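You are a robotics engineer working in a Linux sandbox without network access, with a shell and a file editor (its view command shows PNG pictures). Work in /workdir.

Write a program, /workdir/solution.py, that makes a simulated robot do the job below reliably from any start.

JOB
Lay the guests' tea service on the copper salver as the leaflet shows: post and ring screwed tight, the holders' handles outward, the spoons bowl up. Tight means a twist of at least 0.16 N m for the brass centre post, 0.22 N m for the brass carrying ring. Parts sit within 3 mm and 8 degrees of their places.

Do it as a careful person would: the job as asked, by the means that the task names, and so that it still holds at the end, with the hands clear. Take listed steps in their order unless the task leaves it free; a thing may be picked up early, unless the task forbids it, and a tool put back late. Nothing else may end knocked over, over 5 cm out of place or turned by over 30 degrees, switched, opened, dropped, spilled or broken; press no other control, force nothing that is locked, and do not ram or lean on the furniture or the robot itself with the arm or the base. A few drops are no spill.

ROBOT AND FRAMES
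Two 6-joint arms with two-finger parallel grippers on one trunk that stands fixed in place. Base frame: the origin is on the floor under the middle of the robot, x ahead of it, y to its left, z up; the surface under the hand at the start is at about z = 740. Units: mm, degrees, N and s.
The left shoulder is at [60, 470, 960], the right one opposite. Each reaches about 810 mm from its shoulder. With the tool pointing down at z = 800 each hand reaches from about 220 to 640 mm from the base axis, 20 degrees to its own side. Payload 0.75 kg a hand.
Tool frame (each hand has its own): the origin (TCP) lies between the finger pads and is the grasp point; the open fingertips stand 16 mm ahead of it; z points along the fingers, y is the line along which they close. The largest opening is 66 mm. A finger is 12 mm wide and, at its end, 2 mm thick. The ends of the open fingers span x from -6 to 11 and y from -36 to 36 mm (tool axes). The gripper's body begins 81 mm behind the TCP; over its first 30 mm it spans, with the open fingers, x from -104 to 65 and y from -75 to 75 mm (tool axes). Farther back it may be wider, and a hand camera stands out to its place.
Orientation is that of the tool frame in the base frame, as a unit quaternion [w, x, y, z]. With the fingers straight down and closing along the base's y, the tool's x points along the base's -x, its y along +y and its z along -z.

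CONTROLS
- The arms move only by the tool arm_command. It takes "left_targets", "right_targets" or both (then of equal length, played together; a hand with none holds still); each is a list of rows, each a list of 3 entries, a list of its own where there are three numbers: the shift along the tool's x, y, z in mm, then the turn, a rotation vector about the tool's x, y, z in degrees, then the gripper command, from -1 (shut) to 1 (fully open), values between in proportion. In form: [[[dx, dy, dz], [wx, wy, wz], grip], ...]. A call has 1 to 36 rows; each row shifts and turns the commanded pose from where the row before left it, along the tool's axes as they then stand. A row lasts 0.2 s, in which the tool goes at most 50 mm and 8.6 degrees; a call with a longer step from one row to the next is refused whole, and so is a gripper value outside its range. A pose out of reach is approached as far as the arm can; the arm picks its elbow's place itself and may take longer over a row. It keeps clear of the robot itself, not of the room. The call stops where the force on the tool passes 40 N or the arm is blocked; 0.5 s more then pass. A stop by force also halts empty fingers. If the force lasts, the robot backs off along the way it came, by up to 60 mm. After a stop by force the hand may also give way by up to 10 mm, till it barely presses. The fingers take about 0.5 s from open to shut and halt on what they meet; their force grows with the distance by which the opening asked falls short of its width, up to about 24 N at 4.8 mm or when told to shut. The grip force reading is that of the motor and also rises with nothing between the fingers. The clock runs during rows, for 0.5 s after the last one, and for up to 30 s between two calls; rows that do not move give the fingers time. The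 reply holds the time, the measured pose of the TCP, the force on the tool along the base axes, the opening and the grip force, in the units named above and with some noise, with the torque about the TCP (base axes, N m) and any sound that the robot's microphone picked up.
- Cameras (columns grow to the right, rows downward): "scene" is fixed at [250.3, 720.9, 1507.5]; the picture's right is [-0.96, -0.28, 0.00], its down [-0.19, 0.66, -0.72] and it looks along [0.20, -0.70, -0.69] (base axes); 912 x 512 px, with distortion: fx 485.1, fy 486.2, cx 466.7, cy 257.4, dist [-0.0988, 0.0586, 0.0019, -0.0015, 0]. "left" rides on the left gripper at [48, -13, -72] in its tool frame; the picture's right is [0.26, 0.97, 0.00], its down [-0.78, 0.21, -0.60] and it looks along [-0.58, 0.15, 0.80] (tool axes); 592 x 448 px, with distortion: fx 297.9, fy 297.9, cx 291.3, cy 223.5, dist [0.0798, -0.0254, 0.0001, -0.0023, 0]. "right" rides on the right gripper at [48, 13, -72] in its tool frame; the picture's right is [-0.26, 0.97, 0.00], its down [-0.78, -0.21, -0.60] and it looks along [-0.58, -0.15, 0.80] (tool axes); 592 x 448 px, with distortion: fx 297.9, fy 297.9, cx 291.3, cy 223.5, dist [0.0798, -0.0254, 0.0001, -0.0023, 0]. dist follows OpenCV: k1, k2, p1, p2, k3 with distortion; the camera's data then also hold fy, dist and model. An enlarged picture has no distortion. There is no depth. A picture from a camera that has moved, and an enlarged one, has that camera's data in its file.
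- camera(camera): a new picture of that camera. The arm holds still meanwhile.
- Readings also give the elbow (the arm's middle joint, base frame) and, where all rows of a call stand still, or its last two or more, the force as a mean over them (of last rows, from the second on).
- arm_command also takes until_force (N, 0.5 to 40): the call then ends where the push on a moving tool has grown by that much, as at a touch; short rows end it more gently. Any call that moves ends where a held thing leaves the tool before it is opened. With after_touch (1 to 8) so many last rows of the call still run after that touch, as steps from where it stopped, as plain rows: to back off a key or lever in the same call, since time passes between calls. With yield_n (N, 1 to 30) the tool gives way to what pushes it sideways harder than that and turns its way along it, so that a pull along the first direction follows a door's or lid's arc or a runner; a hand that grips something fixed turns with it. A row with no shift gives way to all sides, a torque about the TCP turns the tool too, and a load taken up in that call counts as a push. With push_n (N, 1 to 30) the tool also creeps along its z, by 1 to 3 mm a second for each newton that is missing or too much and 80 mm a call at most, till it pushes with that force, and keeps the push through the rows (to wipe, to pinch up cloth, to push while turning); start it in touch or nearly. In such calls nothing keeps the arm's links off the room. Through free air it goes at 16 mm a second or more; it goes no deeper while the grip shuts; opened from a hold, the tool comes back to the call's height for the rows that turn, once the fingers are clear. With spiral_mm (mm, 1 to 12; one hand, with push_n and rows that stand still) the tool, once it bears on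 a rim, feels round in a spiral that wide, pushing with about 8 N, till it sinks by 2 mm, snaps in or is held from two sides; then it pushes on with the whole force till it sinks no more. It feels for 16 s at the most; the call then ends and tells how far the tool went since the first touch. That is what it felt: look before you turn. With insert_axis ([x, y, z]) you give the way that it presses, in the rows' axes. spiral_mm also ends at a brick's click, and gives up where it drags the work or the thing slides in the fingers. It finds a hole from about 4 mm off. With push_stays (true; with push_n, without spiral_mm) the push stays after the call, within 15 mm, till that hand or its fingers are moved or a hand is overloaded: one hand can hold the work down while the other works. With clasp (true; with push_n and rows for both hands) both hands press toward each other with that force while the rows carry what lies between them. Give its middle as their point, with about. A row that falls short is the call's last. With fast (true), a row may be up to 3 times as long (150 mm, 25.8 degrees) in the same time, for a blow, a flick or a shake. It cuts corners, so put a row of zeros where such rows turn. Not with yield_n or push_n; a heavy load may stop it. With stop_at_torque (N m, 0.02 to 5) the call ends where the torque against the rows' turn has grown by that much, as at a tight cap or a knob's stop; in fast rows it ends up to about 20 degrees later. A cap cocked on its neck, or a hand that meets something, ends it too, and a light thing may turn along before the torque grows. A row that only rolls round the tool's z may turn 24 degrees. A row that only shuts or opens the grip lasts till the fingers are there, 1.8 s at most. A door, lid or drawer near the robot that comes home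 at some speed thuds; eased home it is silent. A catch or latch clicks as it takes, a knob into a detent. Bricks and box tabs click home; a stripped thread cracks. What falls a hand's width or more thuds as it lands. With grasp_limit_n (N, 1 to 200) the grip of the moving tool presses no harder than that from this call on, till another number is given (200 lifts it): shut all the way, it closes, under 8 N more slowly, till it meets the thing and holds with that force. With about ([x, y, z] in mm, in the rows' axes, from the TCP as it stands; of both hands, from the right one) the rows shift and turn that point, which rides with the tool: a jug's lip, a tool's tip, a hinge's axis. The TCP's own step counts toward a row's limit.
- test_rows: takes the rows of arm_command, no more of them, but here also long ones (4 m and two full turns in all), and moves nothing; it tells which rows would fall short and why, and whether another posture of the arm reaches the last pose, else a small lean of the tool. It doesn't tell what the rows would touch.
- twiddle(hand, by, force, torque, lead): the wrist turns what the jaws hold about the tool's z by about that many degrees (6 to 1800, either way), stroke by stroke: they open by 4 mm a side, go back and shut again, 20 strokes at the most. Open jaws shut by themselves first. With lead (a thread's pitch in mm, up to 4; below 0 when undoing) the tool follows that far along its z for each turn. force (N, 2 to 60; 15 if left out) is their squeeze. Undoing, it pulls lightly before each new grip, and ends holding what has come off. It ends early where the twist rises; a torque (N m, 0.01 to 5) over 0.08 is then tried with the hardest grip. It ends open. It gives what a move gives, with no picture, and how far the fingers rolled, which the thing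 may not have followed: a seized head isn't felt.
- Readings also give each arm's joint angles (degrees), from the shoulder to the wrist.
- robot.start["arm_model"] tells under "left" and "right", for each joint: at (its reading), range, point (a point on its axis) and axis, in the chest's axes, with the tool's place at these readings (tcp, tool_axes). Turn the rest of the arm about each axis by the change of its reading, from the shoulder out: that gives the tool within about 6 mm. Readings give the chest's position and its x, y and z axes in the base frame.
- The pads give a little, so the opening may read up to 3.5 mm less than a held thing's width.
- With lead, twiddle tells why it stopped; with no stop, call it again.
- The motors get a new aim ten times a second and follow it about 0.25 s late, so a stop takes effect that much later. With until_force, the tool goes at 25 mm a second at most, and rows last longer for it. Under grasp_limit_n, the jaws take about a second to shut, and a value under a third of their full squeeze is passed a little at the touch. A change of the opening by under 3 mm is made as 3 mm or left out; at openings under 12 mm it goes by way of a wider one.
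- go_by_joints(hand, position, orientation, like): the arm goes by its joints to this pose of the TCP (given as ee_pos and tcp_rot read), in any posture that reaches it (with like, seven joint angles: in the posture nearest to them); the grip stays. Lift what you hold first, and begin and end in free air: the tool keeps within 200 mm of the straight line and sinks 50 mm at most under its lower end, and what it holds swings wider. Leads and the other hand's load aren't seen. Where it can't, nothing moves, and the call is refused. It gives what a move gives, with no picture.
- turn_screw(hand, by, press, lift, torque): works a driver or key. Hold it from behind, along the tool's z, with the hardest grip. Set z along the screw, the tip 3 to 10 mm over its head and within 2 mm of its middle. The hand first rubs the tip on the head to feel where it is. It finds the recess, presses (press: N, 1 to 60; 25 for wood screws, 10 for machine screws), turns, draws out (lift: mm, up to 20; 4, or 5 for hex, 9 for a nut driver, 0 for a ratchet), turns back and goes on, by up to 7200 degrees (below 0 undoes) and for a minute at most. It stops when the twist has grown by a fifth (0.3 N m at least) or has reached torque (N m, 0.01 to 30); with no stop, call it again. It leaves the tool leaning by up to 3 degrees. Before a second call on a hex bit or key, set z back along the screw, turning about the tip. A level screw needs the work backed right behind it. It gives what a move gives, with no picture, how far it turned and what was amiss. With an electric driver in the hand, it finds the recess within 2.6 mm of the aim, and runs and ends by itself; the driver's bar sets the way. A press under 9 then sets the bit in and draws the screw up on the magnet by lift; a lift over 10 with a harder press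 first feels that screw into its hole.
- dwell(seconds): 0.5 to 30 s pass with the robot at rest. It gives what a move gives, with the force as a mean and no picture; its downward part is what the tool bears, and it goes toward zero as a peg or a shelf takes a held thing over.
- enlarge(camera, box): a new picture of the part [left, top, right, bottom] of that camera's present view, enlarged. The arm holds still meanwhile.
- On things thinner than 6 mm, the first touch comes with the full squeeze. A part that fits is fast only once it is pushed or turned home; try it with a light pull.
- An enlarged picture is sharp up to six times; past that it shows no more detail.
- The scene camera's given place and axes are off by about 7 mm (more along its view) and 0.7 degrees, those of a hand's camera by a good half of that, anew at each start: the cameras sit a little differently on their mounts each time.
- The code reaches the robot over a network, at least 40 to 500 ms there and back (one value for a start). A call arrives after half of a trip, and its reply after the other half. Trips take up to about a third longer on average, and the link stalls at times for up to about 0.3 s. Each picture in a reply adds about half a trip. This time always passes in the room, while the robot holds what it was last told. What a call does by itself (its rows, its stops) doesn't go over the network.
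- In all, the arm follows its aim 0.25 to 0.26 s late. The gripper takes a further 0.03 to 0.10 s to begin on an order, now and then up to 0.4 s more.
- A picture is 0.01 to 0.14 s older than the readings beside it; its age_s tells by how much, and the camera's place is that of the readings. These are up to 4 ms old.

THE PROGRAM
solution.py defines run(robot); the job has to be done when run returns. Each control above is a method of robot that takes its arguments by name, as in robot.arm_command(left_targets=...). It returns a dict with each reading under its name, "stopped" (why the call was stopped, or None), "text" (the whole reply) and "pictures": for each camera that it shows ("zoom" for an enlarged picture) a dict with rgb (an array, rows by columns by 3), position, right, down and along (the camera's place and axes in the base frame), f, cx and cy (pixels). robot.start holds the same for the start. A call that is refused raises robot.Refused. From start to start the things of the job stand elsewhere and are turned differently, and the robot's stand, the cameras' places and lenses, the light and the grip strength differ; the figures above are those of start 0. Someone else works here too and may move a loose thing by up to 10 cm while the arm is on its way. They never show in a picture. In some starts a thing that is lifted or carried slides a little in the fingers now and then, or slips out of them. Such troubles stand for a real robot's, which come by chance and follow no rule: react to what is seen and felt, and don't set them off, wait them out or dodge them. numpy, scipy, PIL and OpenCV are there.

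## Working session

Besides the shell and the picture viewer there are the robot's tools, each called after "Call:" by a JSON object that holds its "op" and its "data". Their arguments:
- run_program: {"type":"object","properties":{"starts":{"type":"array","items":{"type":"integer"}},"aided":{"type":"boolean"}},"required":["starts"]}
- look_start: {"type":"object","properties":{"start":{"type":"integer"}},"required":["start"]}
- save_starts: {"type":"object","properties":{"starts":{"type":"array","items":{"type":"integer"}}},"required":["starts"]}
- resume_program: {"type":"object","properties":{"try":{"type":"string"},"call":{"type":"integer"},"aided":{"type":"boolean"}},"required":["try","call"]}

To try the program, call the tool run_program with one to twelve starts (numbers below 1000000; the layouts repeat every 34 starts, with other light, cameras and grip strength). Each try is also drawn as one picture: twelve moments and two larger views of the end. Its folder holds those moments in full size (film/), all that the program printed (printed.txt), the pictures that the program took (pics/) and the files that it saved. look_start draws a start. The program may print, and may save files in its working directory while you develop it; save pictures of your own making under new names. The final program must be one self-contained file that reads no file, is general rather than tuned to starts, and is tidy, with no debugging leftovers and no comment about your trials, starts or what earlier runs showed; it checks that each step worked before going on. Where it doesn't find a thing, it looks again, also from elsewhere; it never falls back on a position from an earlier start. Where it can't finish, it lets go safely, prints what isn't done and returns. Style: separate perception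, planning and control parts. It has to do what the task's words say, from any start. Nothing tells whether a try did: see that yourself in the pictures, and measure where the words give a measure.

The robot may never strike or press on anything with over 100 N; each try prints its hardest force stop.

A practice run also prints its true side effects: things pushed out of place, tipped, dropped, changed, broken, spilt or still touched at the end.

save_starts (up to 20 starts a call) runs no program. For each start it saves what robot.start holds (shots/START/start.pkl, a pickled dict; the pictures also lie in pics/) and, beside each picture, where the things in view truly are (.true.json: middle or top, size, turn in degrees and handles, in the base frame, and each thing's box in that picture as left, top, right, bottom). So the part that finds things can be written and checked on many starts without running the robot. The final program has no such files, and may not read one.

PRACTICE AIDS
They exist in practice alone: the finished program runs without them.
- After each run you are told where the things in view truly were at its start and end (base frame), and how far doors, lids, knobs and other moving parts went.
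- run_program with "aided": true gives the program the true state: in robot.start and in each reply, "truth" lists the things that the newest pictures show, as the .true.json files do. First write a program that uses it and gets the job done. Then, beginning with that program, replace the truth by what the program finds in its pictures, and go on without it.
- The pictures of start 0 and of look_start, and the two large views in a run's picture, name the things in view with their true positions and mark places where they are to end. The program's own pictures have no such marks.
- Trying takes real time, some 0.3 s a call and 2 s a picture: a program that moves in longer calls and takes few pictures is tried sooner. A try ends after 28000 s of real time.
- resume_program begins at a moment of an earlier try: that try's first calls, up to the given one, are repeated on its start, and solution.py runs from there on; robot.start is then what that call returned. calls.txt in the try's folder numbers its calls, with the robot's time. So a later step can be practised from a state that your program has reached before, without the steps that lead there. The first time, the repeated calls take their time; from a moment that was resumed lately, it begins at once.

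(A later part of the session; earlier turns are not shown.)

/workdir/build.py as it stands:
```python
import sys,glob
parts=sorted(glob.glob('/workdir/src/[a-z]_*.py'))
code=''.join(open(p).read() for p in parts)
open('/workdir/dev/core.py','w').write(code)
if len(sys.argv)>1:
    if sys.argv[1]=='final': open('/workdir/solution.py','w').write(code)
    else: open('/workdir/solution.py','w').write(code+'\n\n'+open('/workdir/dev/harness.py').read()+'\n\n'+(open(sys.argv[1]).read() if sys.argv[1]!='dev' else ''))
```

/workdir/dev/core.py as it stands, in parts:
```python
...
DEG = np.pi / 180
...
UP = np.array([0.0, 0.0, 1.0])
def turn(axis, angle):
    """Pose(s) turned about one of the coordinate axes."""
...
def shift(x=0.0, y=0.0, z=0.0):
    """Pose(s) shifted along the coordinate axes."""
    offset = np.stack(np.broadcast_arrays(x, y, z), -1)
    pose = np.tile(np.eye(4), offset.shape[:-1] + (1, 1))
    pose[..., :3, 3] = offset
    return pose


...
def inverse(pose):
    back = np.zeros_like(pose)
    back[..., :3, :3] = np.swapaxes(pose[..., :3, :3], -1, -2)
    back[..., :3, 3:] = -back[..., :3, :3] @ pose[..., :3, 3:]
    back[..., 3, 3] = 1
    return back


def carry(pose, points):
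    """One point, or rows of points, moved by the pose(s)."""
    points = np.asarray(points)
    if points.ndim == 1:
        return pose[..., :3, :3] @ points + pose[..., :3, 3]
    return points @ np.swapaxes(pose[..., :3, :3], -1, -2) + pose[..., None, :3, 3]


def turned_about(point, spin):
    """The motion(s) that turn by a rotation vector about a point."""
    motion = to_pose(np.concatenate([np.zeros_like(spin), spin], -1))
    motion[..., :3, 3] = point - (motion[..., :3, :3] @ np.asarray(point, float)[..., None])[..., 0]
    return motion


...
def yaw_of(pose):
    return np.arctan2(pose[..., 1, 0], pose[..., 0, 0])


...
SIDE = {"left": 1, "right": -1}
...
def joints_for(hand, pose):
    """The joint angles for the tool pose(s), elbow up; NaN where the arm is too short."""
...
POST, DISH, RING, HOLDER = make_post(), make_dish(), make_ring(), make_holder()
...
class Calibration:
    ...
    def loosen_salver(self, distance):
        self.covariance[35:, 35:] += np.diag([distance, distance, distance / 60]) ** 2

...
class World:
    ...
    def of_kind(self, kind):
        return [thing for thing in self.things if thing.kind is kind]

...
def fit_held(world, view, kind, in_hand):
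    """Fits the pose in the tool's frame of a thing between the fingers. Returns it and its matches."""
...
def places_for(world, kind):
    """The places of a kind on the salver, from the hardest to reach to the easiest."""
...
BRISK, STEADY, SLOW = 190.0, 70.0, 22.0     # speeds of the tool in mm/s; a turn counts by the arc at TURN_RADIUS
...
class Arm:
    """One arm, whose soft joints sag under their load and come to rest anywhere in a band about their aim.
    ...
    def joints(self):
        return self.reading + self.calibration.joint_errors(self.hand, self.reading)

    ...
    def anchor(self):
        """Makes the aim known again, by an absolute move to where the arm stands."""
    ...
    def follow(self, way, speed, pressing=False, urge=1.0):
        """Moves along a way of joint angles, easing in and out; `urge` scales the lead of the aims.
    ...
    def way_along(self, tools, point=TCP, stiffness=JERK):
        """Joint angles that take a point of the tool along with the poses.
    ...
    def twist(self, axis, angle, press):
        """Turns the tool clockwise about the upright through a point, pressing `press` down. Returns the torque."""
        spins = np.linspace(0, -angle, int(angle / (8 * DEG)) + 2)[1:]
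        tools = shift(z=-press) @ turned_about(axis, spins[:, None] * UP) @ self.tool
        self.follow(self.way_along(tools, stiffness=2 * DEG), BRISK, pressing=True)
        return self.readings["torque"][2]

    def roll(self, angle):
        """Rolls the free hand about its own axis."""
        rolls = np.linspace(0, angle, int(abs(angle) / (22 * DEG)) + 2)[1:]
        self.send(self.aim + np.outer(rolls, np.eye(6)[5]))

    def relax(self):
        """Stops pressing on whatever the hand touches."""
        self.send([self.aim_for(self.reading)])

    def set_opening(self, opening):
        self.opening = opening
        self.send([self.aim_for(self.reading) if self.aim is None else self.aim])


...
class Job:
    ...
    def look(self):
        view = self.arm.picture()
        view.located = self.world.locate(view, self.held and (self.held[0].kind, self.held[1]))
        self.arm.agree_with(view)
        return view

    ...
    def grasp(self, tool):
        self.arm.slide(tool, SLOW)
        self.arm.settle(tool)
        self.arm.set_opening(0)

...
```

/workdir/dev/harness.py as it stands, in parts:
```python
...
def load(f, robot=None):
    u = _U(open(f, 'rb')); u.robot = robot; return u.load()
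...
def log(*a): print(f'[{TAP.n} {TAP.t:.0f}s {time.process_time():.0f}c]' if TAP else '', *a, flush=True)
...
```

View /workdir/runs/021_start2/film.png

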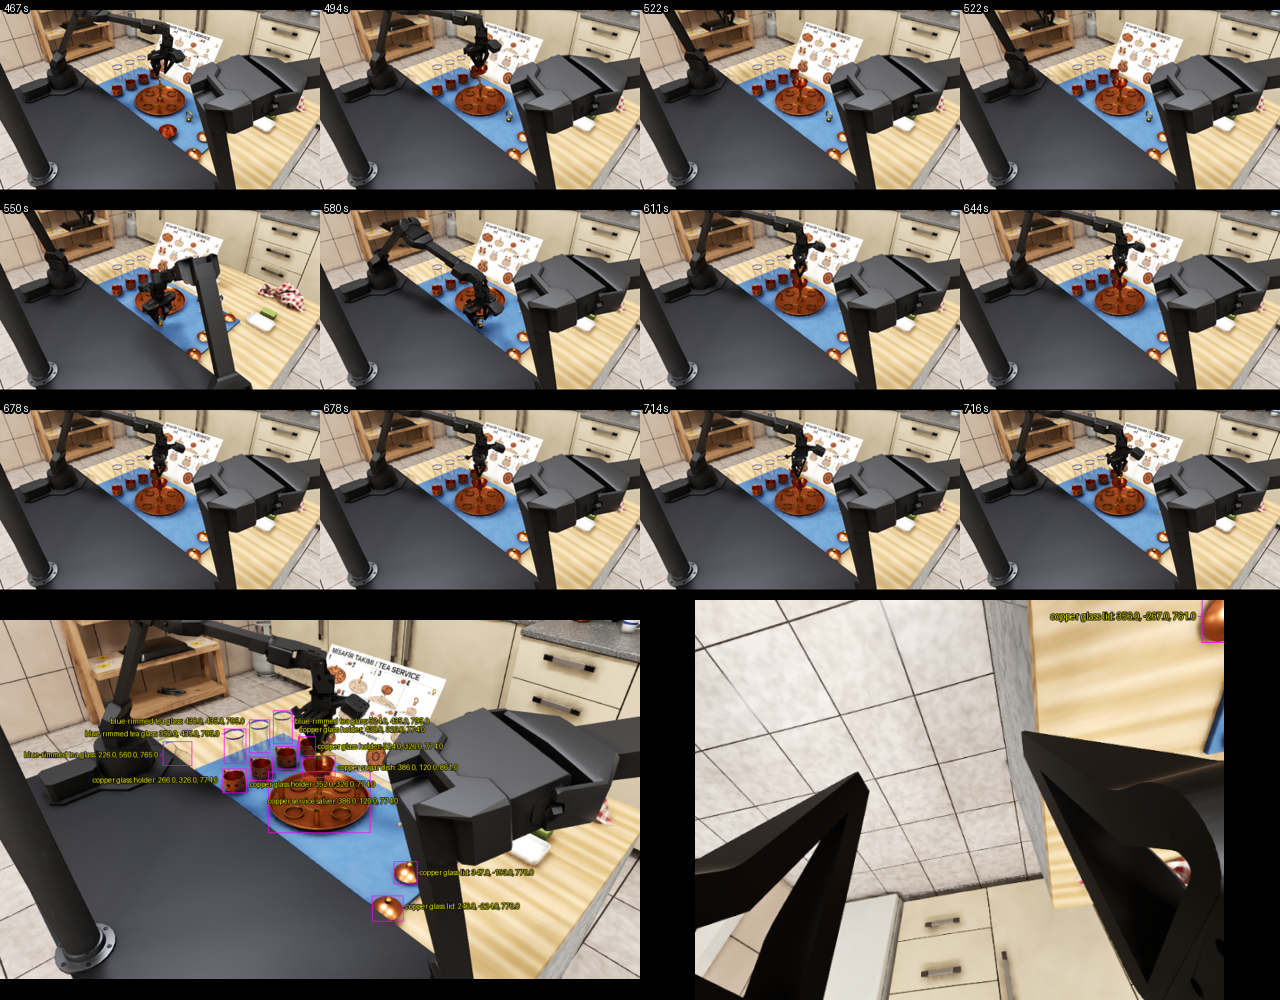

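View /workdir/v/m.png

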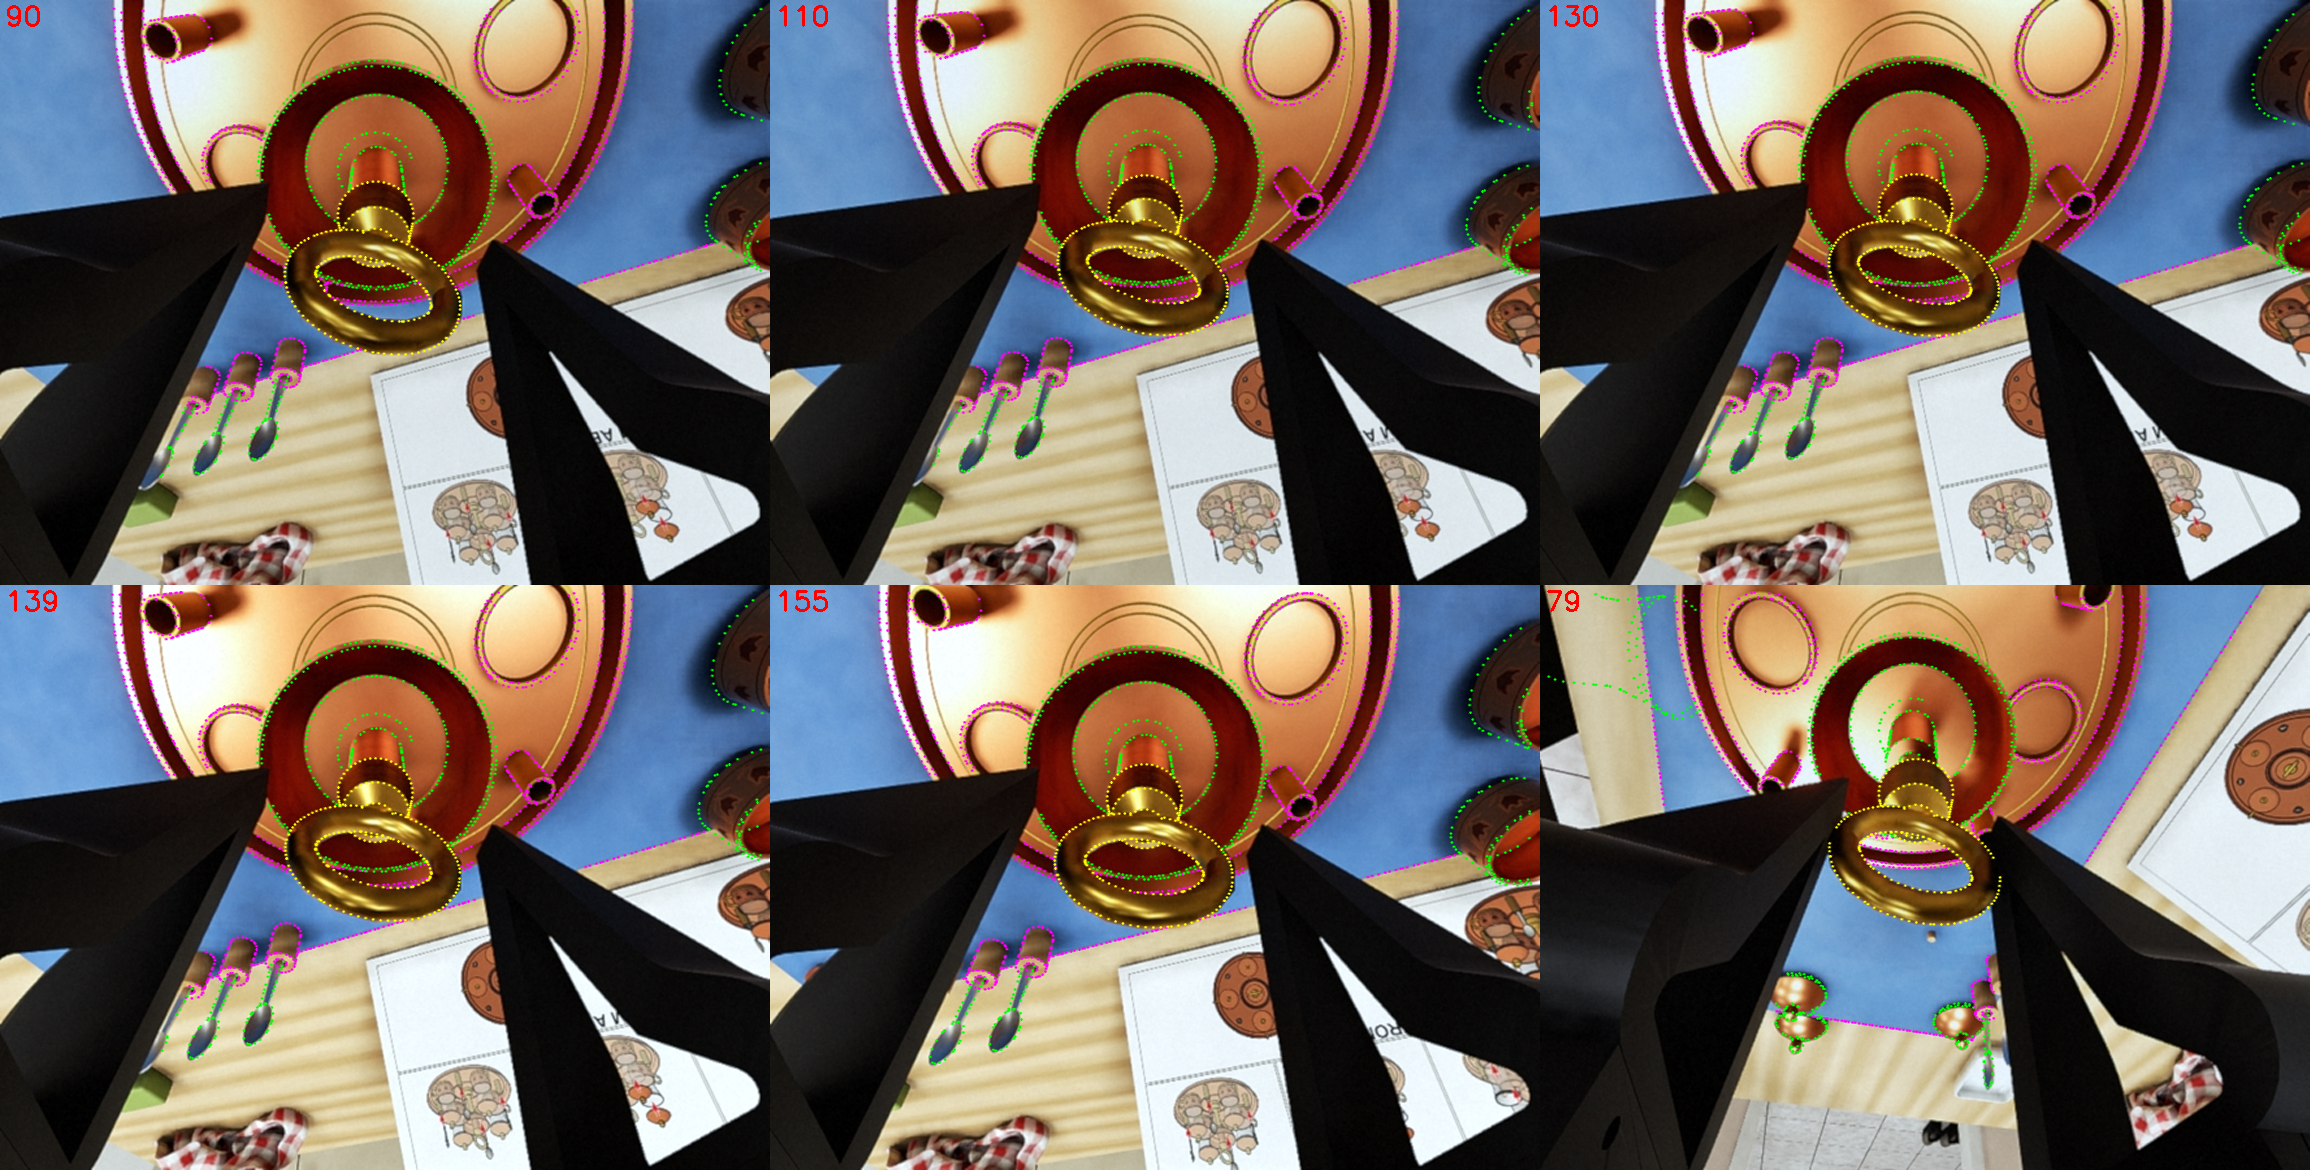

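```bash
cd /workdir; tail -12 runs/021_start2/calls.txt | cut -c1-220; cat > dev/x5.py <<'E'
def main(robot):
    job,_=load('/workdir/runs/021_start2/state_63.pkl',robot); w=job.world
    for h in SIDE: job.arms[h]=Arm(robot,h,w.calibration)
    arm=job.arm=job.arms['left']; arm.opening=0
    ring=w.of_kind(RING)[0]; w.things.remove(ring)
    c=load('/workdir/runs/021_start2/look_155.pkl',robot); w.calibration.__dict__.update(c[0].__dict__); job.held=(ring,c[2][1])
    arm.anchor()
    def see():
        ih,m=fit_held(w,job.look(),RING,job.held[1]); job.held=(ring,ih); log('salver yaw',w.calibration.state[37]/DEG)
    see()
    axis=carry(arm.tool,job.held[1][:3,3])
    for i in range(12):
        arm.twist(axis,4*DEG,3.0); log(arm.readings['torque']); w.calibration.loosen_salver(1.5); see()
E
python3 build.py dev/x5.py
```

```text
357 702.0 s arm_command
358 703.4 s arm_command
359 704.6 s arm_command
360 705.4 s arm_command
361 706.4 s arm_command
362 708.7 s arm_command
363 708.8 s enlarge
364 710.3 s arm_command
365 711.4 s arm_command
366 712.9 s arm_command
367 714.1 s arm_command
368 715.6 s arm_command
```

Call:
{"op": "resume_program", "data": {"try": "021_start2", "call": 366}}

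```text
start 2: the program ran to its end; ended at 731 s after 26 calls; force stops 0; side effects: service ring is still touched; picture: runs/022_start2/film.png
truly, at the start (base frame, mm): copper service salver middle [385.0, 120.0, 774.0], turned -90.0 degrees; copper sugar dish middle [253.0, -77.0, 769.0], turned -4.0 degrees; copper glass holder middle [266.0, 327.0, 774.0], turned 90.0 degrees; blue-rimmed tea glass middle [226.0, 560.0, 765.0], turned -168.0 degrees; copper glass lid middle [246.0, -224.0, 770.0], turned -69.0 degrees; guest spoon middle [527.0, -15.0, 804.0], turned -90.0 degrees; copper glass holder middle [352.0, 327.0, 774.0], turned 90.0 degrees; blue-rimmed tea glass middle [352.0, 435.0, 795.0], turned -90.0 degrees; copper glass lid middle [356.0, -266.0, 761.0], turned 2.0 degrees; guest spoon middle [527.0, -57.0, 804.0], turned -90.0 degrees; copper glass holder middle [438.0, 327.0, 774.0], turned 90.0 degrees; blue-rimmed tea glass middle [438.0, 435.0, 795.0], turned -90.0 degrees; copper glass lid middle [347.0, -193.0, 770.0], turned -88.0 degrees; guest spoon middle [527.0, -99.0, 804.0], turned -90.0 degrees; copper glass holder middle [524.0, 327.0, 774.0], turned 90.0 degrees; blue-rimmed tea glass middle [524.0, 435.0, 795.0], turned -90.0 degrees
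truly, at the end (base frame, mm): copper service salver middle [387.0, 119.0, 774.0], turned -91.0 degrees; copper sugar dish middle [387.0, 119.0, 861.0], turned -36.0 degrees; copper glass holder middle [266.0, 326.0, 774.0], turned 90.0 degrees; blue-rimmed tea glass middle [226.0, 560.0, 765.0], turned -168.0 degrees; copper glass lid middle [246.0, -224.0, 770.0], turned -69.0 degrees; guest spoon middle [527.0, -15.0, 804.0], turned -90.0 degrees; copper glass holder middle [352.0, 326.0, 774.0], turned 90.0 degrees; blue-rimmed tea glass middle [352.0, 435.0, 795.0], turned -90.0 degrees; copper glass lid middle [356.0, -267.0, 761.0], turned 2.0 degrees; copper glass holder middle [438.0, 326.0, 774.0], turned 90.0 degrees; blue-rimmed tea glass middle [438.0, 435.0, 795.0], turned -90.0 degrees; copper glass lid middle [347.0, -193.0, 770.0], turned -88.0 degrees; copper glass holder middle [524.0, 326.0, 774.0], turned 90.0 degrees; blue-rimmed tea glass middle [524.0, 435.0, 795.0], turned -90.0 degrees; copper glass lid middle [524.0, -198.0, 770.0], turned -90.0 degrees; guest spoon middle [527.0, -141.0, 804.0], turned -90.0 degrees
```

```bash
cd /workdir; cut -c1-200 runs/022_start2/out.txt | grep -v locate
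```

```text
[2 714s 1c]   held ring change [ 0.61 -0.22 -0.29  0.2  -0.24 -5.5 ] foot [ 0.69  0.11 35.59] [385.8 119.  878.8] t0.4 y63 sup 0.67 [[148.0, 217.0]] gap 37.5
[2 714s 1c] salver yaw -0.9191816389005709
[3 715s 1c]    twist 4 0.02 roll -14 [386.31 118.38 914.08] F [-4.6, 5.9, 2.5] 37.5
[3 715s 1c] [-0.13, -0.02, 0.02]
[4 715s 2c]   held ring change [-0.49 -0.15  0.69 -0.53  0.14 -1.84] foot [ 0.29  0.26 36.27] [386.3 118.8 877.9] t0.7 y61 sup 0.71 [[157.0, 219.0]] gap 37.5
[4 715s 2c] salver yaw -0.7478432692384237
[5 717s 2c]    twist 4 0.04 roll -10 [386.25 118.11 913.5 ] F [-4.9, 5.9, 2.5] 37.0
[5 717s 2c] [-0.11, -0.03, 0.04]
[6 717s 2c]   held ring change [ 0.63 -0.3  -1.38 -0.32 -0.44 -1.56] foot [ 0.66  0.16 34.89] [386.1 119.  878.5] t1.1 y59 sup 0.69 [[155.0, 221.0]] gap 37.0
[6 717s 2c] salver yaw -0.6890822544286171
[7 718s 2c]    twist 4 0.05 roll -6 [386.42 118.15 912.25] F [-4.6, 5.4, 1.6] 36.2
[7 718s 2c] [-0.07, -0.04, 0.05]
[8 718s 3c]   held ring change [-0.08  0.24 -0.56  0.24  0.05 -3.24] foot [ 0.62  0.22 34.32] [386.2 118.9 878.1] t0.8 y58 sup 0.69 [[149.0, 213.0]] gap 36.2
[8 718s 3c] salver yaw -0.6413579708308452
[9 720s 3c]    twist 4 0.0 roll -2 [387.03 118.3  910.37] F [-2.7, 4.0, 1.6] 19.7
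[9 720s 3c] [0.07, 0.04, 0.0]
[10 720s 4c]   held ring change [  1.69   0.63  -3.55   2.14  -1.46 -46.11] foot [ 1.   -0.48 30.75] [386.  118.9 879.4] t1.7 y100 sup 0.62 [[120.0, 191.0]] gap 19.7
[10 720s 4c] salver yaw -0.6662800856681963
[11 721s 4c]    twist 4 0.04 roll 2 [387.2  116.94 910.79] F [-6.3, 6.5, 4.3] 5.9
[11 721s 4c] [-0.01, -0.05, 0.04]
[12 721s 4c]   held ring change [ -4.61   2.47  13.54   1.32   2.41 -24.09] foot [-2.78  0.67 44.21] [389.3 115.5 866.8] t1.2 y121 sup 0.59 [[62.0, 101.0]] gap 5.9
[12 721s 4c] salver yaw -0.6604136726739254
[13 723s 4c]    twist 4 0.0 roll 6 [386.98 116.72 911.17] F [-5.9, 7.0, 4.6] 5.9
[13 723s 4c] [-0.1, -0.08, 0.0]
[14 723s 5c]   held ring change [ 0.01 -0.01  0.3  -0.04 -0.31 -0.18] foot [-3.02  0.7  44.49] [389.1 115.1 866.5] t1.2 y117 sup 0.69 [[69.0, 97.0]] gap 5.9
[14 723s 5c] salver yaw -0.7380896855834482
[15 724s 5c]    twist 4 0.02 roll 9 [386.8  116.79 910.94] F [-6.8, 5.5, 2.7] 5.9
[15 724s 5c] [-0.15, -0.13, 0.02]
[16 724s 5c]   held ring change [-0.21  0.08  0.71  0.09 -0.16  0.18] foot [-3.35  0.7  45.19] [389.  114.7 865.9] t1.4 y113 sup 0.63 [[63.0, 96.0]] gap 5.9
[16 724s 5c] salver yaw -0.6748872565240809
[17 726s 5c]    twist 4 0.08 roll 13 [386.71 116.59 911.14] F [-6.0, 5.5, 3.1] 5.9
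[17 726s 5c] [-0.1, -0.14, 0.08]
[18 726s 6c]   held ring change [ 0.12 -0.03  0.08 -0.04 -0.39 -0.23] foot [-3.53  0.71 45.25] [388.6 114.8 866. ] t1.4 y110 sup 0.59 [[59.0, 96.0]] gap 5.9
[18 726s 6c] salver yaw -0.7193203359783513
[19 727s 6c]    twist 4 0.04 roll 16 [386.45 116.87 911.29] F [-6.5, 6.6, 3.9] 5.9
[19 727s 6c] [-0.12, -0.12, 0.04]
[20 727s 6c]   held ring change [ 0.11  0.    0.14 -0.03 -0.5  -0.42] foot [-3.82  0.76 45.35] [388.2 114.6 866.1] t1.6 y107 sup 0.65 [[59.0, 86.0]] gap 5.9
[20 727s 6c] salver yaw -0.7781940534207181
[21 728s 6c]    twist 4 0.06 roll 20 [386.07 117.07 911.35] F [-6.4, 6.8, 3.8] 5.9
[21 728s 6c] [-0.12, -0.09, 0.06]
[22 728s 7c]   held ring change [ 0.06 -0.13  0.04 -0.32 -0.03  0.43] foot [-3.79  0.85 45.38] [387.9 114.8 866.1] t1.4 y102 sup 0.64 [[57.0, 85.0]] gap 5.9
[22 728s 7c] salver yaw -0.7731139486425017
[23 730s 7c]    twist 4 0.06 roll 23 [386.3  117.06 911.51] F [-6.4, 6.6, 3.2] 5.9
[23 730s 7c] [-0.09, -0.09, 0.06]
[24 730s 7c]   held ring change [-0.12 -0.11  0.86 -0.35 -0.3   1.37] foot [-4.17  0.92 46.21] [387.8 114.1 865.2] t1.3 y98 sup 0.59 [[55.0, 89.0]] gap 5.9
[24 730s 7c] salver yaw -0.8193444146351663
[25 731s 7c]    twist 4 0.06 roll 27 [386.04 117.02 911.44] F [-7.2, 6.7, 4.6] 5.9
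[25 731s 7c] [-0.12, -0.11, 0.06]
[26 731s 8c]   held ring change [ 0.02 -0.24  0.43 -0.51 -0.27  0.23] foot [-4.38  1.08 46.61] [387.6 113.7 864.7] t1.1 y94 sup 0.62 [[54.0, 83.0]] gap 5.9
[26 731s 8c] salver yaw -0.8809672134475964
[26 731s 8c] end
```

```bash
cd /workdir; cat > dev/x5.py <<'E'
def main(robot):
    job,_=load('/workdir/runs/021_start2/state_63.pkl',robot); w=job.world
    for h in SIDE: job.arms[h]=Arm(robot,h,w.calibration)
    arm=job.arm=job.arms['left']; arm.opening=56
    ring=w.of_kind(RING)[0]; w.things.remove(ring)
    c=load('/workdir/runs/021_start2/look_155.pkl',robot); w.calibration.__dict__.update(c[0].__dict__); job.held=(ring,c[2][1])
    arm.anchor()
    def see():
        w.calibration.loosen_salver(1.5)
        ih,m=fit_held(w,job.look(),RING,job.held[1]); job.held=(ring,ih); log('salver yaw',round(w.calibration.state[37]/DEG,1))
    def regrip(z,aside,dyaw):
        arm.relax(); arm.set_opening(56); see()
        pose=arm.tool@job.held[1]; seat=places_for(w,RING)[0].pose[:3,3]; pose=shift(*seat)@turn(Z,yaw_of(pose))
        opts=[pose@turn(Z,dyaw+k*np.pi)@shift(z=z)@turn(Y,np.pi)@shift(-aside) for k in (0,1)]
        tool=min(opts,key=lambda t:abs(joints_for('left',t)[5]+50*DEG))
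        arm.roll(joints_for('left',tool)[5]-arm.joints[5])
        job.held=(ring,inverse(arm.tool)@pose); see()
        job.grasp(tool); job.held=(ring,inverse(arm.tool)@pose); see()
        return seat
    def tighten(axis,n=22):
        hi=0
        for i in range(n):
            t=arm.twist(axis,5*DEG,3.5)
            if t>0.15:
                hi+=1
                if hi%2==0: see()
            if t>0.62 or hi>11: break
        see()
    def undo(axis,a):
        spins=np.linspace(0,a*DEG,12)[1:]
        arm.follow(arm.way_along(shift(z=-3.5)@turned_about(axis,spins[:,None]*UP)@arm.tool,stiffness=2*DEG),STEADY,pressing=True); log('undone',arm.readings['torque'])
    log('=== base'); ax=regrip(3+16,1.5,0); tighten(ax); ax=regrip(3+16,1.5,0); undo(ax,55)
    log('=== flat top'); ax=regrip(49.8-10+16,1.5,0); tighten(ax); ax=regrip(3+16,1.5,0); undo(ax,55)
    log('=== diameter 3'); ax=regrip(33-12+16,3,np.pi/2); tighten(ax)
E
python3 build.py dev/x5.py
```

```text
(no output)
```

Call:
{"op": "resume_program", "data": {"try": "021_start2", "call": 363}}

```text
start 2: the program ran to its end; ended at 824 s after 121 calls; force stops 0; side effects: service ring is still touched; picture: runs/023_start2/film.png
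truly, at the start (base frame, mm): copper service salver middle [385.0, 120.0, 774.0], turned -90.0 degrees; copper sugar dish middle [253.0, -77.0, 769.0], turned -4.0 degrees; copper glass holder middle [266.0, 327.0, 774.0], turned 90.0 degrees; blue-rimmed tea glass middle [226.0, 560.0, 765.0], turned -168.0 degrees; copper glass lid middle [246.0, -224.0, 770.0], turned -69.0 degrees; guest spoon middle [527.0, -15.0, 804.0], turned -90.0 degrees; copper glass holder middle [352.0, 327.0, 774.0], turned 90.0 degrees; blue-rimmed tea glass middle [352.0, 435.0, 795.0], turned -90.0 degrees; copper glass lid middle [356.0, -266.0, 761.0], turned 2.0 degrees; guest spoon middle [527.0, -57.0, 804.0], turned -90.0 degrees; copper glass holder middle [438.0, 327.0, 774.0], turned 90.0 degrees; blue-rimmed tea glass middle [438.0, 435.0, 795.0], turned -90.0 degrees; copper glass lid middle [347.0, -193.0, 770.0], turned -88.0 degrees; guest spoon middle [527.0, -99.0, 804.0], turned -90.0 degrees; copper glass holder middle [524.0, 327.0, 774.0], turned 90.0 degrees; blue-rimmed tea glass middle [524.0, 435.0, 795.0], turned -90.0 degrees
truly, at the end (base frame, mm): copper service salver middle [388.0, 119.0, 774.0], turned -91.0 degrees; copper sugar dish middle [388.0, 119.0, 861.0], turned -31.0 degrees; copper glass holder middle [267.0, 326.0, 774.0], turned 90.0 degrees; blue-rimmed tea glass middle [226.0, 560.0, 765.0], turned -168.0 degrees; copper glass lid middle [246.0, -225.0, 770.0], turned -69.0 degrees; guest spoon middle [527.0, -16.0, 804.0], turned -90.0 degrees; copper glass holder middle [353.0, 326.0, 774.0], turned 90.0 degrees; blue-rimmed tea glass middle [353.0, 434.0, 795.0], turned -90.0 degrees; copper glass lid middle [356.0, -267.0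, 761.0], turned 2.0 degrees; guest spoon middle [527.0, -58.0, 804.0], turned -90.0 degrees; copper glass holder middle [439.0, 326.0, 774.0], turned 90.0 degrees; blue-rimmed tea glass middle [439.0, 434.0, 795.0], turned -90.0 degrees; copper glass lid middle [347.0, -194.0, 770.0], turned -88.0 degrees; copper glass holder middle [525.0, 326.0, 774.0], turned 90.0 degrees; blue-rimmed tea glass middle [525.0, 434.0, 795.0], turned -90.0 degrees; copper glass lid middle [524.0, -199.0, 770.0], turned -90.0 degrees
```

```bash
cd /workdir; cut -c1-170 runs/023_start2/out.txt | grep -v -e locate -e slide -e settle | sed -e 's/ring change.*\] foot/foot/' -e 's/sup.*gap/gap/'
```

```text
[1 710s 1c] === base
[3 711s 1c]    grip 56 gap 55.9 0.0
[4 711s 1c]   held foot [-0.29 -0.11 33.75] [385.9 119.3 878.5] t1.3 y62 gap 55.9
[4 711s 1c] salver yaw -0.7
[6 713s 2c]   held foot [ 0.37 -0.84 33.85] [385.7 118.2 879.2] t1.3 y63 gap 55.9
[6 713s 2c] salver yaw -0.5
[9 718s 2c]    grip 0 gap 20.2 33.2
[10 718s 2c]   held foot [ 2.34 -0.07 18.03] [385.4 117.9 879.4] t1.0 y63 gap 20.2
[10 718s 2c] salver yaw -0.5
[11 720s 2c]    twist 5 0.07 roll -107 [386.68 119.85 897.32] F [-3.4, 3.5, 3.6] 20.2
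[12 721s 2c]    twist 5 0.03 roll -103 [387.11 119.57 897.24] F [-6.9, 7.7, 5.6] 20.0
[13 722s 2c]    twist 5 0.05 roll -98 [387.21 119.4  897.25] F [-8.3, 7.7, 4.8] 20.0
[14 722s 2c]    twist 5 0.05 roll -93 [387.36 119.3  897.28] F [-5.6, 5.8, 5.2] 20.0
[15 723s 2c]    twist 5 0.07 roll -88 [387.41 119.25 897.35] F [-5.7, 6.7, 4.9] 20.0
[16 724s 2c]    twist 5 0.03 roll -84 [387.64 119.01 897.3 ] F [-5.1, 5.6, 5.2] 20.0
[17 724s 2c]    twist 5 0.01 roll -79 [387.9  118.87 897.32] F [-8.2, 8.6, 6.1] 20.0
[18 725s 2c]    twist 5 0.01 roll -74 [388.08 118.67 897.44] F [-7.3, 8.1, 6.1] 20.0
[19 726s 2c]    twist 5 0.04 roll -70 [388.15 118.46 897.49] F [-8.6, 7.6, 5.6] 20.0
[20 727s 2c]    twist 5 0.02 roll -65 [388.03 118.24 897.41] F [-6.5, 7.1, 5.2] 20.0
[21 728s 2c]    twist 5 0.08 roll -61 [387.91 118.21 897.47] F [-5.8, 7.1, 4.4] 20.0
[22 728s 2c]    twist 5 0.06 roll -56 [387.98 118.05 897.5 ] F [-6.0, 4.9, 4.3] 20.0
[23 729s 2c]    twist 5 0.07 roll -51 [388.03 117.93 897.38] F [-5.3, 5.4, 4.2] 20.0
[24 730s 2c]    twist 5 0.01 roll -47 [388.15 117.72 897.37] F [-6.3, 6.1, 4.9] 20.0
[25 731s 2c]    twist 5 0.04 roll -42 [388.18 117.48 897.44] F [-5.8, 6.6, 4.4] 20.0
[26 732s 2c]    twist 5 0.07 roll -38 [388.14 117.27 897.37] F [-3.4, 4.2, 6.1] 20.0
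[27 732s 2c]    twist 5 0.06 roll -33 [388.2  117.2  897.46] F [-5.8, 6.8, 4.8] 20.0
[28 733s 2c]    twist 5 0.07 roll -29 [388.16 116.8  897.49] F [-5.6, 6.1, 4.5] 20.0
[29 734s 2c]    twist 5 0.07 roll -24 [388.13 116.63 897.5 ] F [-6.1, 7.3, 5.5] 20.0
[30 735s 2c]    twist 5 0.06 roll -20 [388.1  116.39 897.44] F [-5.8, 6.5, 5.1] 20.0
[31 736s 2c]    twist 5 0.03 roll -16 [388.05 116.4  897.48] F [-6.4, 6.7, 4.6] 20.0
[32 736s 2c]    twist 5 0.07 roll -11 [387.73 116.27 897.38] F [-6.1, 5.8, 4.1] 20.0
[33 736s 3c]   held foot [ 2.4   0.5  17.98] [386.2 119.3 878.9] t1.7 y-37 gap 20.0
[33 736s 3c] salver yaw -0.6
[35 739s 3c]    grip 56 gap 56.2 0.1
[36 739s 3c]   held foot [ 2.2   0.04 18.27] [385.9 119.2 878.7] t1.4 y-37 gap 56.2
[36 739s 3c] salver yaw -0.6
[38 740s 4c]   held foot [ 2.56  0.26 18.79] [386.1 119.1 878.3] t0.9 y-38 gap 56.2
[38 740s 4c] salver yaw -0.6
[42 746s 4c]    grip 0 gap 20.5 33.4
[43 746s 4c]   held foot [ 1.86  0.48 16.58] [386.1 119.7 879.2] t2.1 y-37 gap 20.5
[43 746s 4c] salver yaw -0.6
[44 752s 4c] undone [0.11, 0.21, -0.01]
[44 752s 4c] === flat top
[46 753s 4c]    grip 56 gap 56.4 0.0
[47 753s 5c]   held foot [ 1.81  0.15 16.79] [385.8 118.8 879.3] t2.0 y17 gap 56.4
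[47 753s 5c] salver yaw -0.6
[49 754s 5c]   held foot [ 1.71  0.14 17.38] [386.  118.7 878.9] t1.5 y17 gap 56.4
[49 754s 5c] salver yaw -0.6
[54 763s 5c]    grip 0 gap 5.9 32.5
[55 763s 6c]   held foot [ 2.5   0.32 56.01] [386.  119.1 878.9] t1.0 y16 gap 5.9
[55 763s 6c] salver yaw -0.7
[56 764s 6c]    twist 5 0.07 roll -63 [388.51 119.23 934.79] F [-4.7, 5.3, 2.3] 5.9
[57 765s 6c]    twist 5 0.0 roll -58 [388.53 118.8  934.88] F [-6.8, 7.4, 4.8] 5.9
[58 766s 6c]    twist 5 0.05 roll -53 [388.45 118.73 934.87] F [-7.0, 6.6, 4.1] 5.9
[59 767s 6c]    twist 5 0.02 roll -49 [388.6  118.51 934.86] F [-7.9, 7.9, 5.0] 5.9
[60 767s 6c]    twist 5 0.03 roll -44 [388.62 118.36 934.87] F [-6.1, 6.9, 4.3] 5.9
[61 768s 6c]    twist 5 0.06 roll -39 [388.84 118.1  934.94] F [-5.9, 7.3, 4.5] 5.9
[62 769s 6c]    twist 5 0.08 roll -34 [388.67 118.   934.91] F [-6.3, 6.6, 4.6] 5.9
[63 770s 6c]    twist 5 0.03 roll -30 [388.61 117.79 934.78] F [-6.5, 6.8, 3.9] 5.9
[64 770s 6c]    twist 5 0.02 roll -25 [388.65 117.61 934.82] F [-6.1, 7.4, 4.3] 5.9
[65 771s 6c]    twist 5 0.04 roll -20 [388.57 117.46 934.84] F [-6.4, 7.4, 3.9] 5.9
[66 772s 6c]    twist 5 0.03 roll -15 [388.4  117.37 934.72] F [-6.2, 6.8, 3.3] 5.9
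[67 773s 6c]    twist 5 0.03 roll -11 [388.58 117.04 934.69] F [-5.0, 7.0, 3.9] 5.9
[68 774s 6c]    twist 5 0.05 roll -7 [388.42 116.98 934.66] F [-7.0, 7.7, 2.7] 5.9
[69 774s 6c]    twist 5 0.05 roll -2 [388.38 116.92 934.65] F [-7.2, 7.5, 4.5] 5.9
[70 775s 6c]    twist 5 0.04 roll 3 [388.29 116.75 934.42] F [-7.0, 8.0, 4.1] 5.9
[71 776s 6c]    twist 5 0.04 roll 7 [388.13 116.72 934.55] F [-6.8, 7.4, 4.0] 5.9
[72 777s 6c]    twist 5 0.03 roll 12 [388.05 116.47 934.49] F [-8.2, 7.2, 3.9] 5.9
[73 777s 6c]    twist 5 0.07 roll 16 [388.05 116.34 934.47] F [-6.9, 7.6, 4.3] 5.9
[74 778s 6c]    twist 5 0.05 roll 21 [387.82 116.21 934.46] F [-7.2, 8.0, 4.8] 5.9
[75 779s 6c]    twist 5 0.02 roll 25 [387.52 116.07 934.62] F [-4.3, 5.1, 3.9] 5.9
[76 780s 6c]    twist 5 0.03 roll 30 [387.43 116.16 934.49] F [-4.3, 5.2, 4.0] 5.9
[77 780s 6c]    twist 5 0.08 roll 34 [387.28 116.11 934.52] F [-4.7, 5.0, 4.5] 5.9
[78 780s 6c]   held foot [ 0.33  1.37 57.37] [386.6 118.7 877.9] t0.7 y-85 gap 5.9
[78 780s 6c] salver yaw -0.6
[80 783s 6c]    grip 56 gap 55.9 0.0
[81 783s 7c]   held foot [ 0.35  1.22 57.13] [386.5 119.1 878.2] t0.9 y-85 gap 55.9
[81 783s 7c] salver yaw -0.6
[83 784s 7c]   held foot [ 0.42  1.13 57.18] [386.6 119.2 878.3] t0.8 y-84 gap 55.9
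[83 784s 7c] salver yaw -0.6
[86 790s 7c]    grip 0 gap 19.7 33.1
[87 790s 8c]   held foot [ 2.21 -0.04 18.87] [386.4 119.1 879.3] t1.6 y-84 gap 19.7
[87 790s 8c] salver yaw -0.7
[88 796s 8c] undone [-0.1, 0.11, -0.07]
[88 796s 8c] === diameter 3
[90 798s 8c]    grip 56 gap 55.9 0.1
[91 798s 8c]   held foot [ 2.35  0.02 19.51] [386.7 118.9 878.5] t0.4 y-30 gap 55.9
[91 798s 8c] salver yaw -0.7
[93 800s 9c]   held foot [-0.28  1.97 20.23] [386.7 118.6 878.4] t0.3 y-29 gap 55.9
[93 800s 9c] salver yaw -0.5
[97 806s 9c]    grip 0 gap 37.8 32.8
[98 806s 9c]   held foot [ 5.    0.01 35.54] [386.6 117.9 878.7] t0.8 y-28 gap 37.8
[98 806s 9c] salver yaw -0.5
[99 807s 9c]    twist 5 0.06 roll -105 [389.3  121.88 914.24] F [-3.7, 4.2, 4.2] 37.8
[100 808s 9c]    twist 5 0.06 roll -100 [389.56 121.8  914.28] F [-4.5, 5.2, 4.3] 37.8
[101 809s 9c]    twist 5 0.05 roll -95 [390.05 121.35 914.29] F [-5.1, 6.2, 5.3] 37.8
[102 810s 9c]    twist 5 0.05 roll -91 [390.3  121.27 914.03] F [-4.0, 4.6, 4.0] 37.8
[103 810s 9c]    twist 5 0.02 roll -86 [390.56 121.02 914.08] F [-4.5, 5.0, 4.3] 37.8
[104 811s 9c]    twist 5 0.03 roll -81 [390.73 120.42 914.05] F [-5.8, 5.1, 3.6] 37.8
[105 812s 9c]    twist 5 0.02 roll -76 [391.02 120.1  913.9 ] F [-8.3, 8.3, 5.3] 37.8
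[106 813s 9c]    twist 5 0.01 roll -71 [391.31 119.68 913.85] F [-7.7, 7.0, 4.3] 37.8
[107 813s 9c]    twist 5 0.0 roll -67 [391.42 119.3  913.76] F [-7.4, 7.3, 3.5] 37.8
[108 814s 9c]    twist 5 0.02 roll -62 [391.48 118.9  913.75] F [-7.2, 7.5, 5.0] 37.8
[109 815s 9c]    twist 5 0.06 roll -57 [391.42 118.72 913.69] F [-4.4, 5.7, 5.0] 37.5
[110 816s 9c]    twist 5 0.01 roll -53 [391.62 118.17 913.63] F [-6.2, 7.2, 3.4] 37.5
[111 816s 9c]    twist 5 0.07 roll -48 [391.66 117.87 913.52] F [-5.0, 6.9, 3.5] 37.5
[112 817s 9c]    twist 5 0.05 roll -43 [391.65 117.44 913.51] F [-5.7, 5.2, 4.7] 37.5
[113 818s 9c]    twist 5 0.04 roll -39 [391.75 117.   913.46] F [-5.4, 6.6, 4.9] 37.5
[114 819s 9c]    twist 5 0.02 roll -34 [391.65 116.54 913.41] F [-7.5, 9.5, 5.1] 37.5
[115 820s 9c]    twist 5 0.01 roll -29 [391.45 116.25 913.41] F [-5.4, 6.3, 4.2] 37.5
[116 820s 9c]    twist 5 0.05 roll -25 [391.36 115.91 913.21] F [-5.5, 6.2, 2.9] 37.5
[117 821s 9c]    twist 5 0.04 roll -20 [391.21 115.48 913.18] F [-6.7, 6.5, 3.7] 37.5
[118 822s 9c]    twist 5 0.05 roll -15 [391.06 115.12 913.2 ] F [-7.6, 7.5, 4.2] 37.5
[119 823s 9c]    twist 5 0.05 roll -11 [390.74 114.82 913.26] F [-6.1, 6.3, 2.9] 37.5
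[120 824s 9c]    twist 5 0.06 roll -7 [390.74 114.66 913.11] F [-6.0, 7.0, 4.0] 37.5
[121 824s 10c]   held foot [ 3.76 -0.04 35.19] [387.5 118.8 877.4] t0.7 y-135 gap 37.5
[121 824s 10c] salver yaw -0.5
[121 824s 10c] end
```

```bash
cd /workdir; python3 - <<'E'
s=open('dev/x5.py').read()
s=s.replace("arm.opening=56","arm.opening=0").replace("021_start2/look_155","023_start2/look_121").replace("n=22","n=34")
s=s[:s.index("    log('=== base')")]+'''    log('=== diameter'); see(); tighten(carry(arm.tool,job.held[1][:3,3])); ax=regrip(3+16,2.5,0); undo(ax,70)
    log('=== base'); ax=regrip(3+16,2.5,0); tighten(ax); ax=regrip(3+16,2.5,0); undo(ax,70)
    log('=== flat top'); ax=regrip(49.8-10+16,2.5,0); tighten(ax)
'''
open('dev/x5.py','w').write(s)
E
python3 build.py dev/x5.py; tail -1 runs/023_start2/calls.txt
```

```text
484 823.5 s enlarge
```

Call:
{"op": "resume_program", "data": {"try": "023_start2", "call": 484}}

```text
start 2: the program ran to its end; ended at 888 s after 66 calls; force stops 0; side effects: none; picture: runs/024_start2/film.png
truly, at the start (base frame, mm): copper service salver middle [385.0, 120.0, 774.0], turned -90.0 degrees; copper sugar dish middle [253.0, -77.0, 769.0], turned -4.0 degrees; copper glass holder middle [266.0, 327.0, 774.0], turned 90.0 degrees; blue-rimmed tea glass middle [226.0, 560.0, 765.0], turned -168.0 degrees; copper glass lid middle [246.0, -224.0, 770.0], turned -69.0 degrees; guest spoon middle [527.0, -15.0, 804.0], turned -90.0 degrees; copper glass holder middle [352.0, 327.0, 774.0], turned 90.0 degrees; blue-rimmed tea glass middle [352.0, 435.0, 795.0], turned -90.0 degrees; copper glass lid middle [356.0, -266.0, 761.0], turned 2.0 degrees; guest spoon middle [527.0, -57.0, 804.0], turned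 -90.0 degrees; copper glass holder middle [438.0, 327.0, 774.0], turned 90.0 degrees; blue-rimmed tea glass middle [438.0, 435.0, 795.0], turned -90.0 degrees; copper glass lid middle [347.0, -193.0, 770.0], turned -88.0 degrees; guest spoon middle [527.0, -99.0, 804.0], turned -90.0 degrees; copper glass holder middle [524.0, 327.0, 774.0], turned 90.0 degrees; blue-rimmed tea glass middle [524.0, 435.0, 795.0], turned -90.0 degrees
truly, at the end (base frame, mm): copper service salver middle [367.0, 139.0, 774.0], turned -99.0 degrees; copper sugar dish middle [367.0, 139.0, 861.0], turned -39.0 degrees; copper glass holder middle [267.0, 326.0, 774.0], turned 90.0 degrees; blue-rimmed tea glass middle [226.0, 560.0, 765.0], turned -168.0 degrees; copper glass lid middle [246.0, -225.0, 770.0], turned -69.0 degrees; guest spoon middle [527.0, -16.0, 804.0], turned -90.0 degrees; copper glass holder middle [353.0, 326.0, 774.0], turned 90.0 degrees; blue-rimmed tea glass middle [353.0, 434.0, 795.0], turned -90.0 degrees; copper glass lid middle [356.0, -267.0, 761.0], turned 2.0 degrees; guest spoon middle [527.0, -58.0, 804.0], turned -90.0 degrees; copper glass holder middle [439.0, 326.0, 774.0], turned 90.0 degrees; blue-rimmed tea glass middle [439.0, 434.0, 795.0], turned -90.0 degrees; copper glass lid middle [347.0, -194.0, 770.0], turned -88.0 degrees; guest spoon middle [527.0, -100.0, 804.0], turned -90.0 degrees; copper glass holder middle [525.0, 326.0, 774.0], turned 90.0 degrees; blue-rimmed tea glass middle [525.0, 434.0, 795.0], turned -90.0 degrees
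```

```bash
cd /workdir; cut -c1-170 runs/024_start2/out.txt | grep -v -e locate -e slide -e settle | sed -e 's/ring change.*\] foot/foot/' -e 's/sup.*gap/gap/' | grep -v -E 'twist 5 -?0\.0[0-9]? '
```

```text
[1 824s 1c] === diameter
[2 824s 1c]   held foot [ 3.8  -0.08 34.92] [387.3 118.7 877.6] t0.9 y-134 gap 37.5
[2 824s 1c] salver yaw -0.5
[11 832s 1c]    twist 5 0.1 roll 32 [388.01 113.21 911.73] F [-4.6, 6.5, 5.7] 37.3
[12 833s 1c]    twist 5 0.2 roll 36 [387.9  113.2  911.42] F [-4.1, 4.5, 6.5] 37.3
[13 833s 1c]    twist 5 0.19 roll 39 [387.56 112.98 911.23] F [-4.3, 4.2, 5.2] 37.3
[14 833s 2c]   held foot [ 3.63  1.39 33.86] [387.4 118.3 878.2] t0.9 y-179 gap 37.3
[14 833s 2c] salver yaw -0.6
[15 835s 2c]    twist 5 0.24 roll 42 [386.53 112.78 910.79] F [-3.7, 3.3, 3.4] 37.0
[16 836s 2c]    twist 5 0.11 roll 46 [386.01 112.59 909.81] F [-3.0, 2.7, 4.0] 36.2
[34 851s 2c]    twist 5 0.17 roll 122 [381.99 115.69 910.66] F [-2.8, 2.3, 9.9] 6.2
[35 851s 2c]   held foot [54.86 -7.01 15.32] [435.  129.4 894.1] t47.7 y103 gap 6.2
[35 851s 2c] salver yaw -0.5
[36 852s 2c]    twist 5 0.18 roll 125 [381.54 116.02 909.75] F [-3.3, 2.2, 10.8] 6.2
[37 853s 2c]    twist 5 0.25 roll 128 [381.62 116.21 909.75] F [-1.7, 2.3, 9.2] 6.2
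[38 853s 3c]   held foot [55.25 -6.81 14.07] [437.3 124.2 894.7] t47.5 y98 gap 6.2
[38 853s 3c] salver yaw -0.7
[39 854s 3c]    twist 5 0.27 roll 131 [382.48 116.25 909.79] F [-4.1, 4.4, 9.1] 6.2
[40 854s 3c]   held foot [55.37 -6.43 14.07] [437.9 121.5 894.6] t47.2 y95 gap 6.2
[40 854s 3c] salver yaw -0.7
[42 857s 3c]    grip 56 gap 56.2 0.0
[43 857s 4c]   held foot [55.61 -6.18 14.15] [436.7 121.2 894.8] t47.1 y95 gap 56.2
[43 857s 4c] salver yaw -0.9
[45 859s 4c]   held foot [-1.97  6.9  33.61] [388.7 118.1 877.4] t3.0 y96 gap 56.2
[45 859s 4c] salver yaw -0.7
[47 864s 4c]    grip 0 gap 31.6 33.4
[48 864s 5c]   held foot [-22.41  -0.78  24.51] [388.8  92.1 872.8] t39.3 y166 gap 31.6
[48 864s 5c] salver yaw -0.6
[49 871s 5c] undone [0.12, 0.13, -0.02]
[49 871s 5c] === base
[51 873s 5c]    grip 56 gap 55.9 0.1
[52 873s 5c]   held foot [-42.15  17.26  20.14] [441.  125.8 875.4] t52.1 y-70 gap 55.9
[52 873s 5c] salver yaw -0.6
[54 875s 6c]   held foot [18.74 -5.32 34.91] [384.9 135.8 860.5] t16.9 y-61 gap 55.9
[54 875s 6c] salver yaw 3.1
[61 884s 6c]    grip 0 gap 19.7 33.0
[62 884s 6c]   held foot [-11.93  -3.67  29.23] [387.1 101.  869.7] t19.9 y-25 gap 19.7
[62 884s 6c] salver yaw 1.4
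[63 885s 6c]    twist 5 0.26 roll 22 [386.56 112.67 898.75] F [-2.8, 4.0, 4.7] 19.2
[64 886s 6c]    twist 5 0.21 roll 26 [386.42 111.58 898.67] F [0.6, 1.0, 5.0] 18.9
[65 886s 7c]   held foot [-13.76  -1.5   37.01] [387.8  96.9 861.1] t26.7 y-25 gap 18.9
[65 886s 7c] salver yaw 1.4
[66 888s 7c]   ! arm_command stopped in row 1 (left hand): the held thing left the tool; the commanded pose is now the measured one ['stopped in row 1 (left hand): the he
Traceback (most recent call last):
  File "solution.py", line 1964, in run
    try: main(TAP)
         ~~~~^^^^^
  File "solution.py", line 2001, in main
    log('=== base'); ax=regrip(3+16,2.5,0); tighten(ax); ax=regrip(3+16,2.5,0); undo(ax,70)
                                            ~~~~~~~^^^^
  File "solution.py", line 1991, in tighten
    t=arm.twist(axis,5*DEG,3.5)
  File "solution.py", line 1917, in g
    r = f(*a, **k)
  File "solution.py", line 1594, in twist
    self.follow(self.way_along(tools, stiffness=2 * DEG), BRISK, pressing=True)
    ~~~~~~~~~~~^^^^^^^^^^^^^^^^^^^^^^^^^^^^^^^^^^^^^^^^^^^^^^^^^^^^^^^^^^^^^^^^
  File "solution.py", line 1542, in follow
    self.send(aims if pressing else aims + [aims[-1], self.aim_for(reached)])
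    ~~~~~~~~~^^^^^^^^^^^^^^^^^^^^^^^^^^^^^^^^^^^^^^^^^^^^^^^^^^^^^^^^^^^^^^^^
  File "solution.py", line 1516, in send
    raise Setback(f"the {self.hand} arm was stopped: {self.stopped}")
<run_path>.Setback: the left arm was stopped: stopped in row 1 (left hand): the held thing left the tool; the commanded pose is now the measured one
[66 888s 7c] end
```

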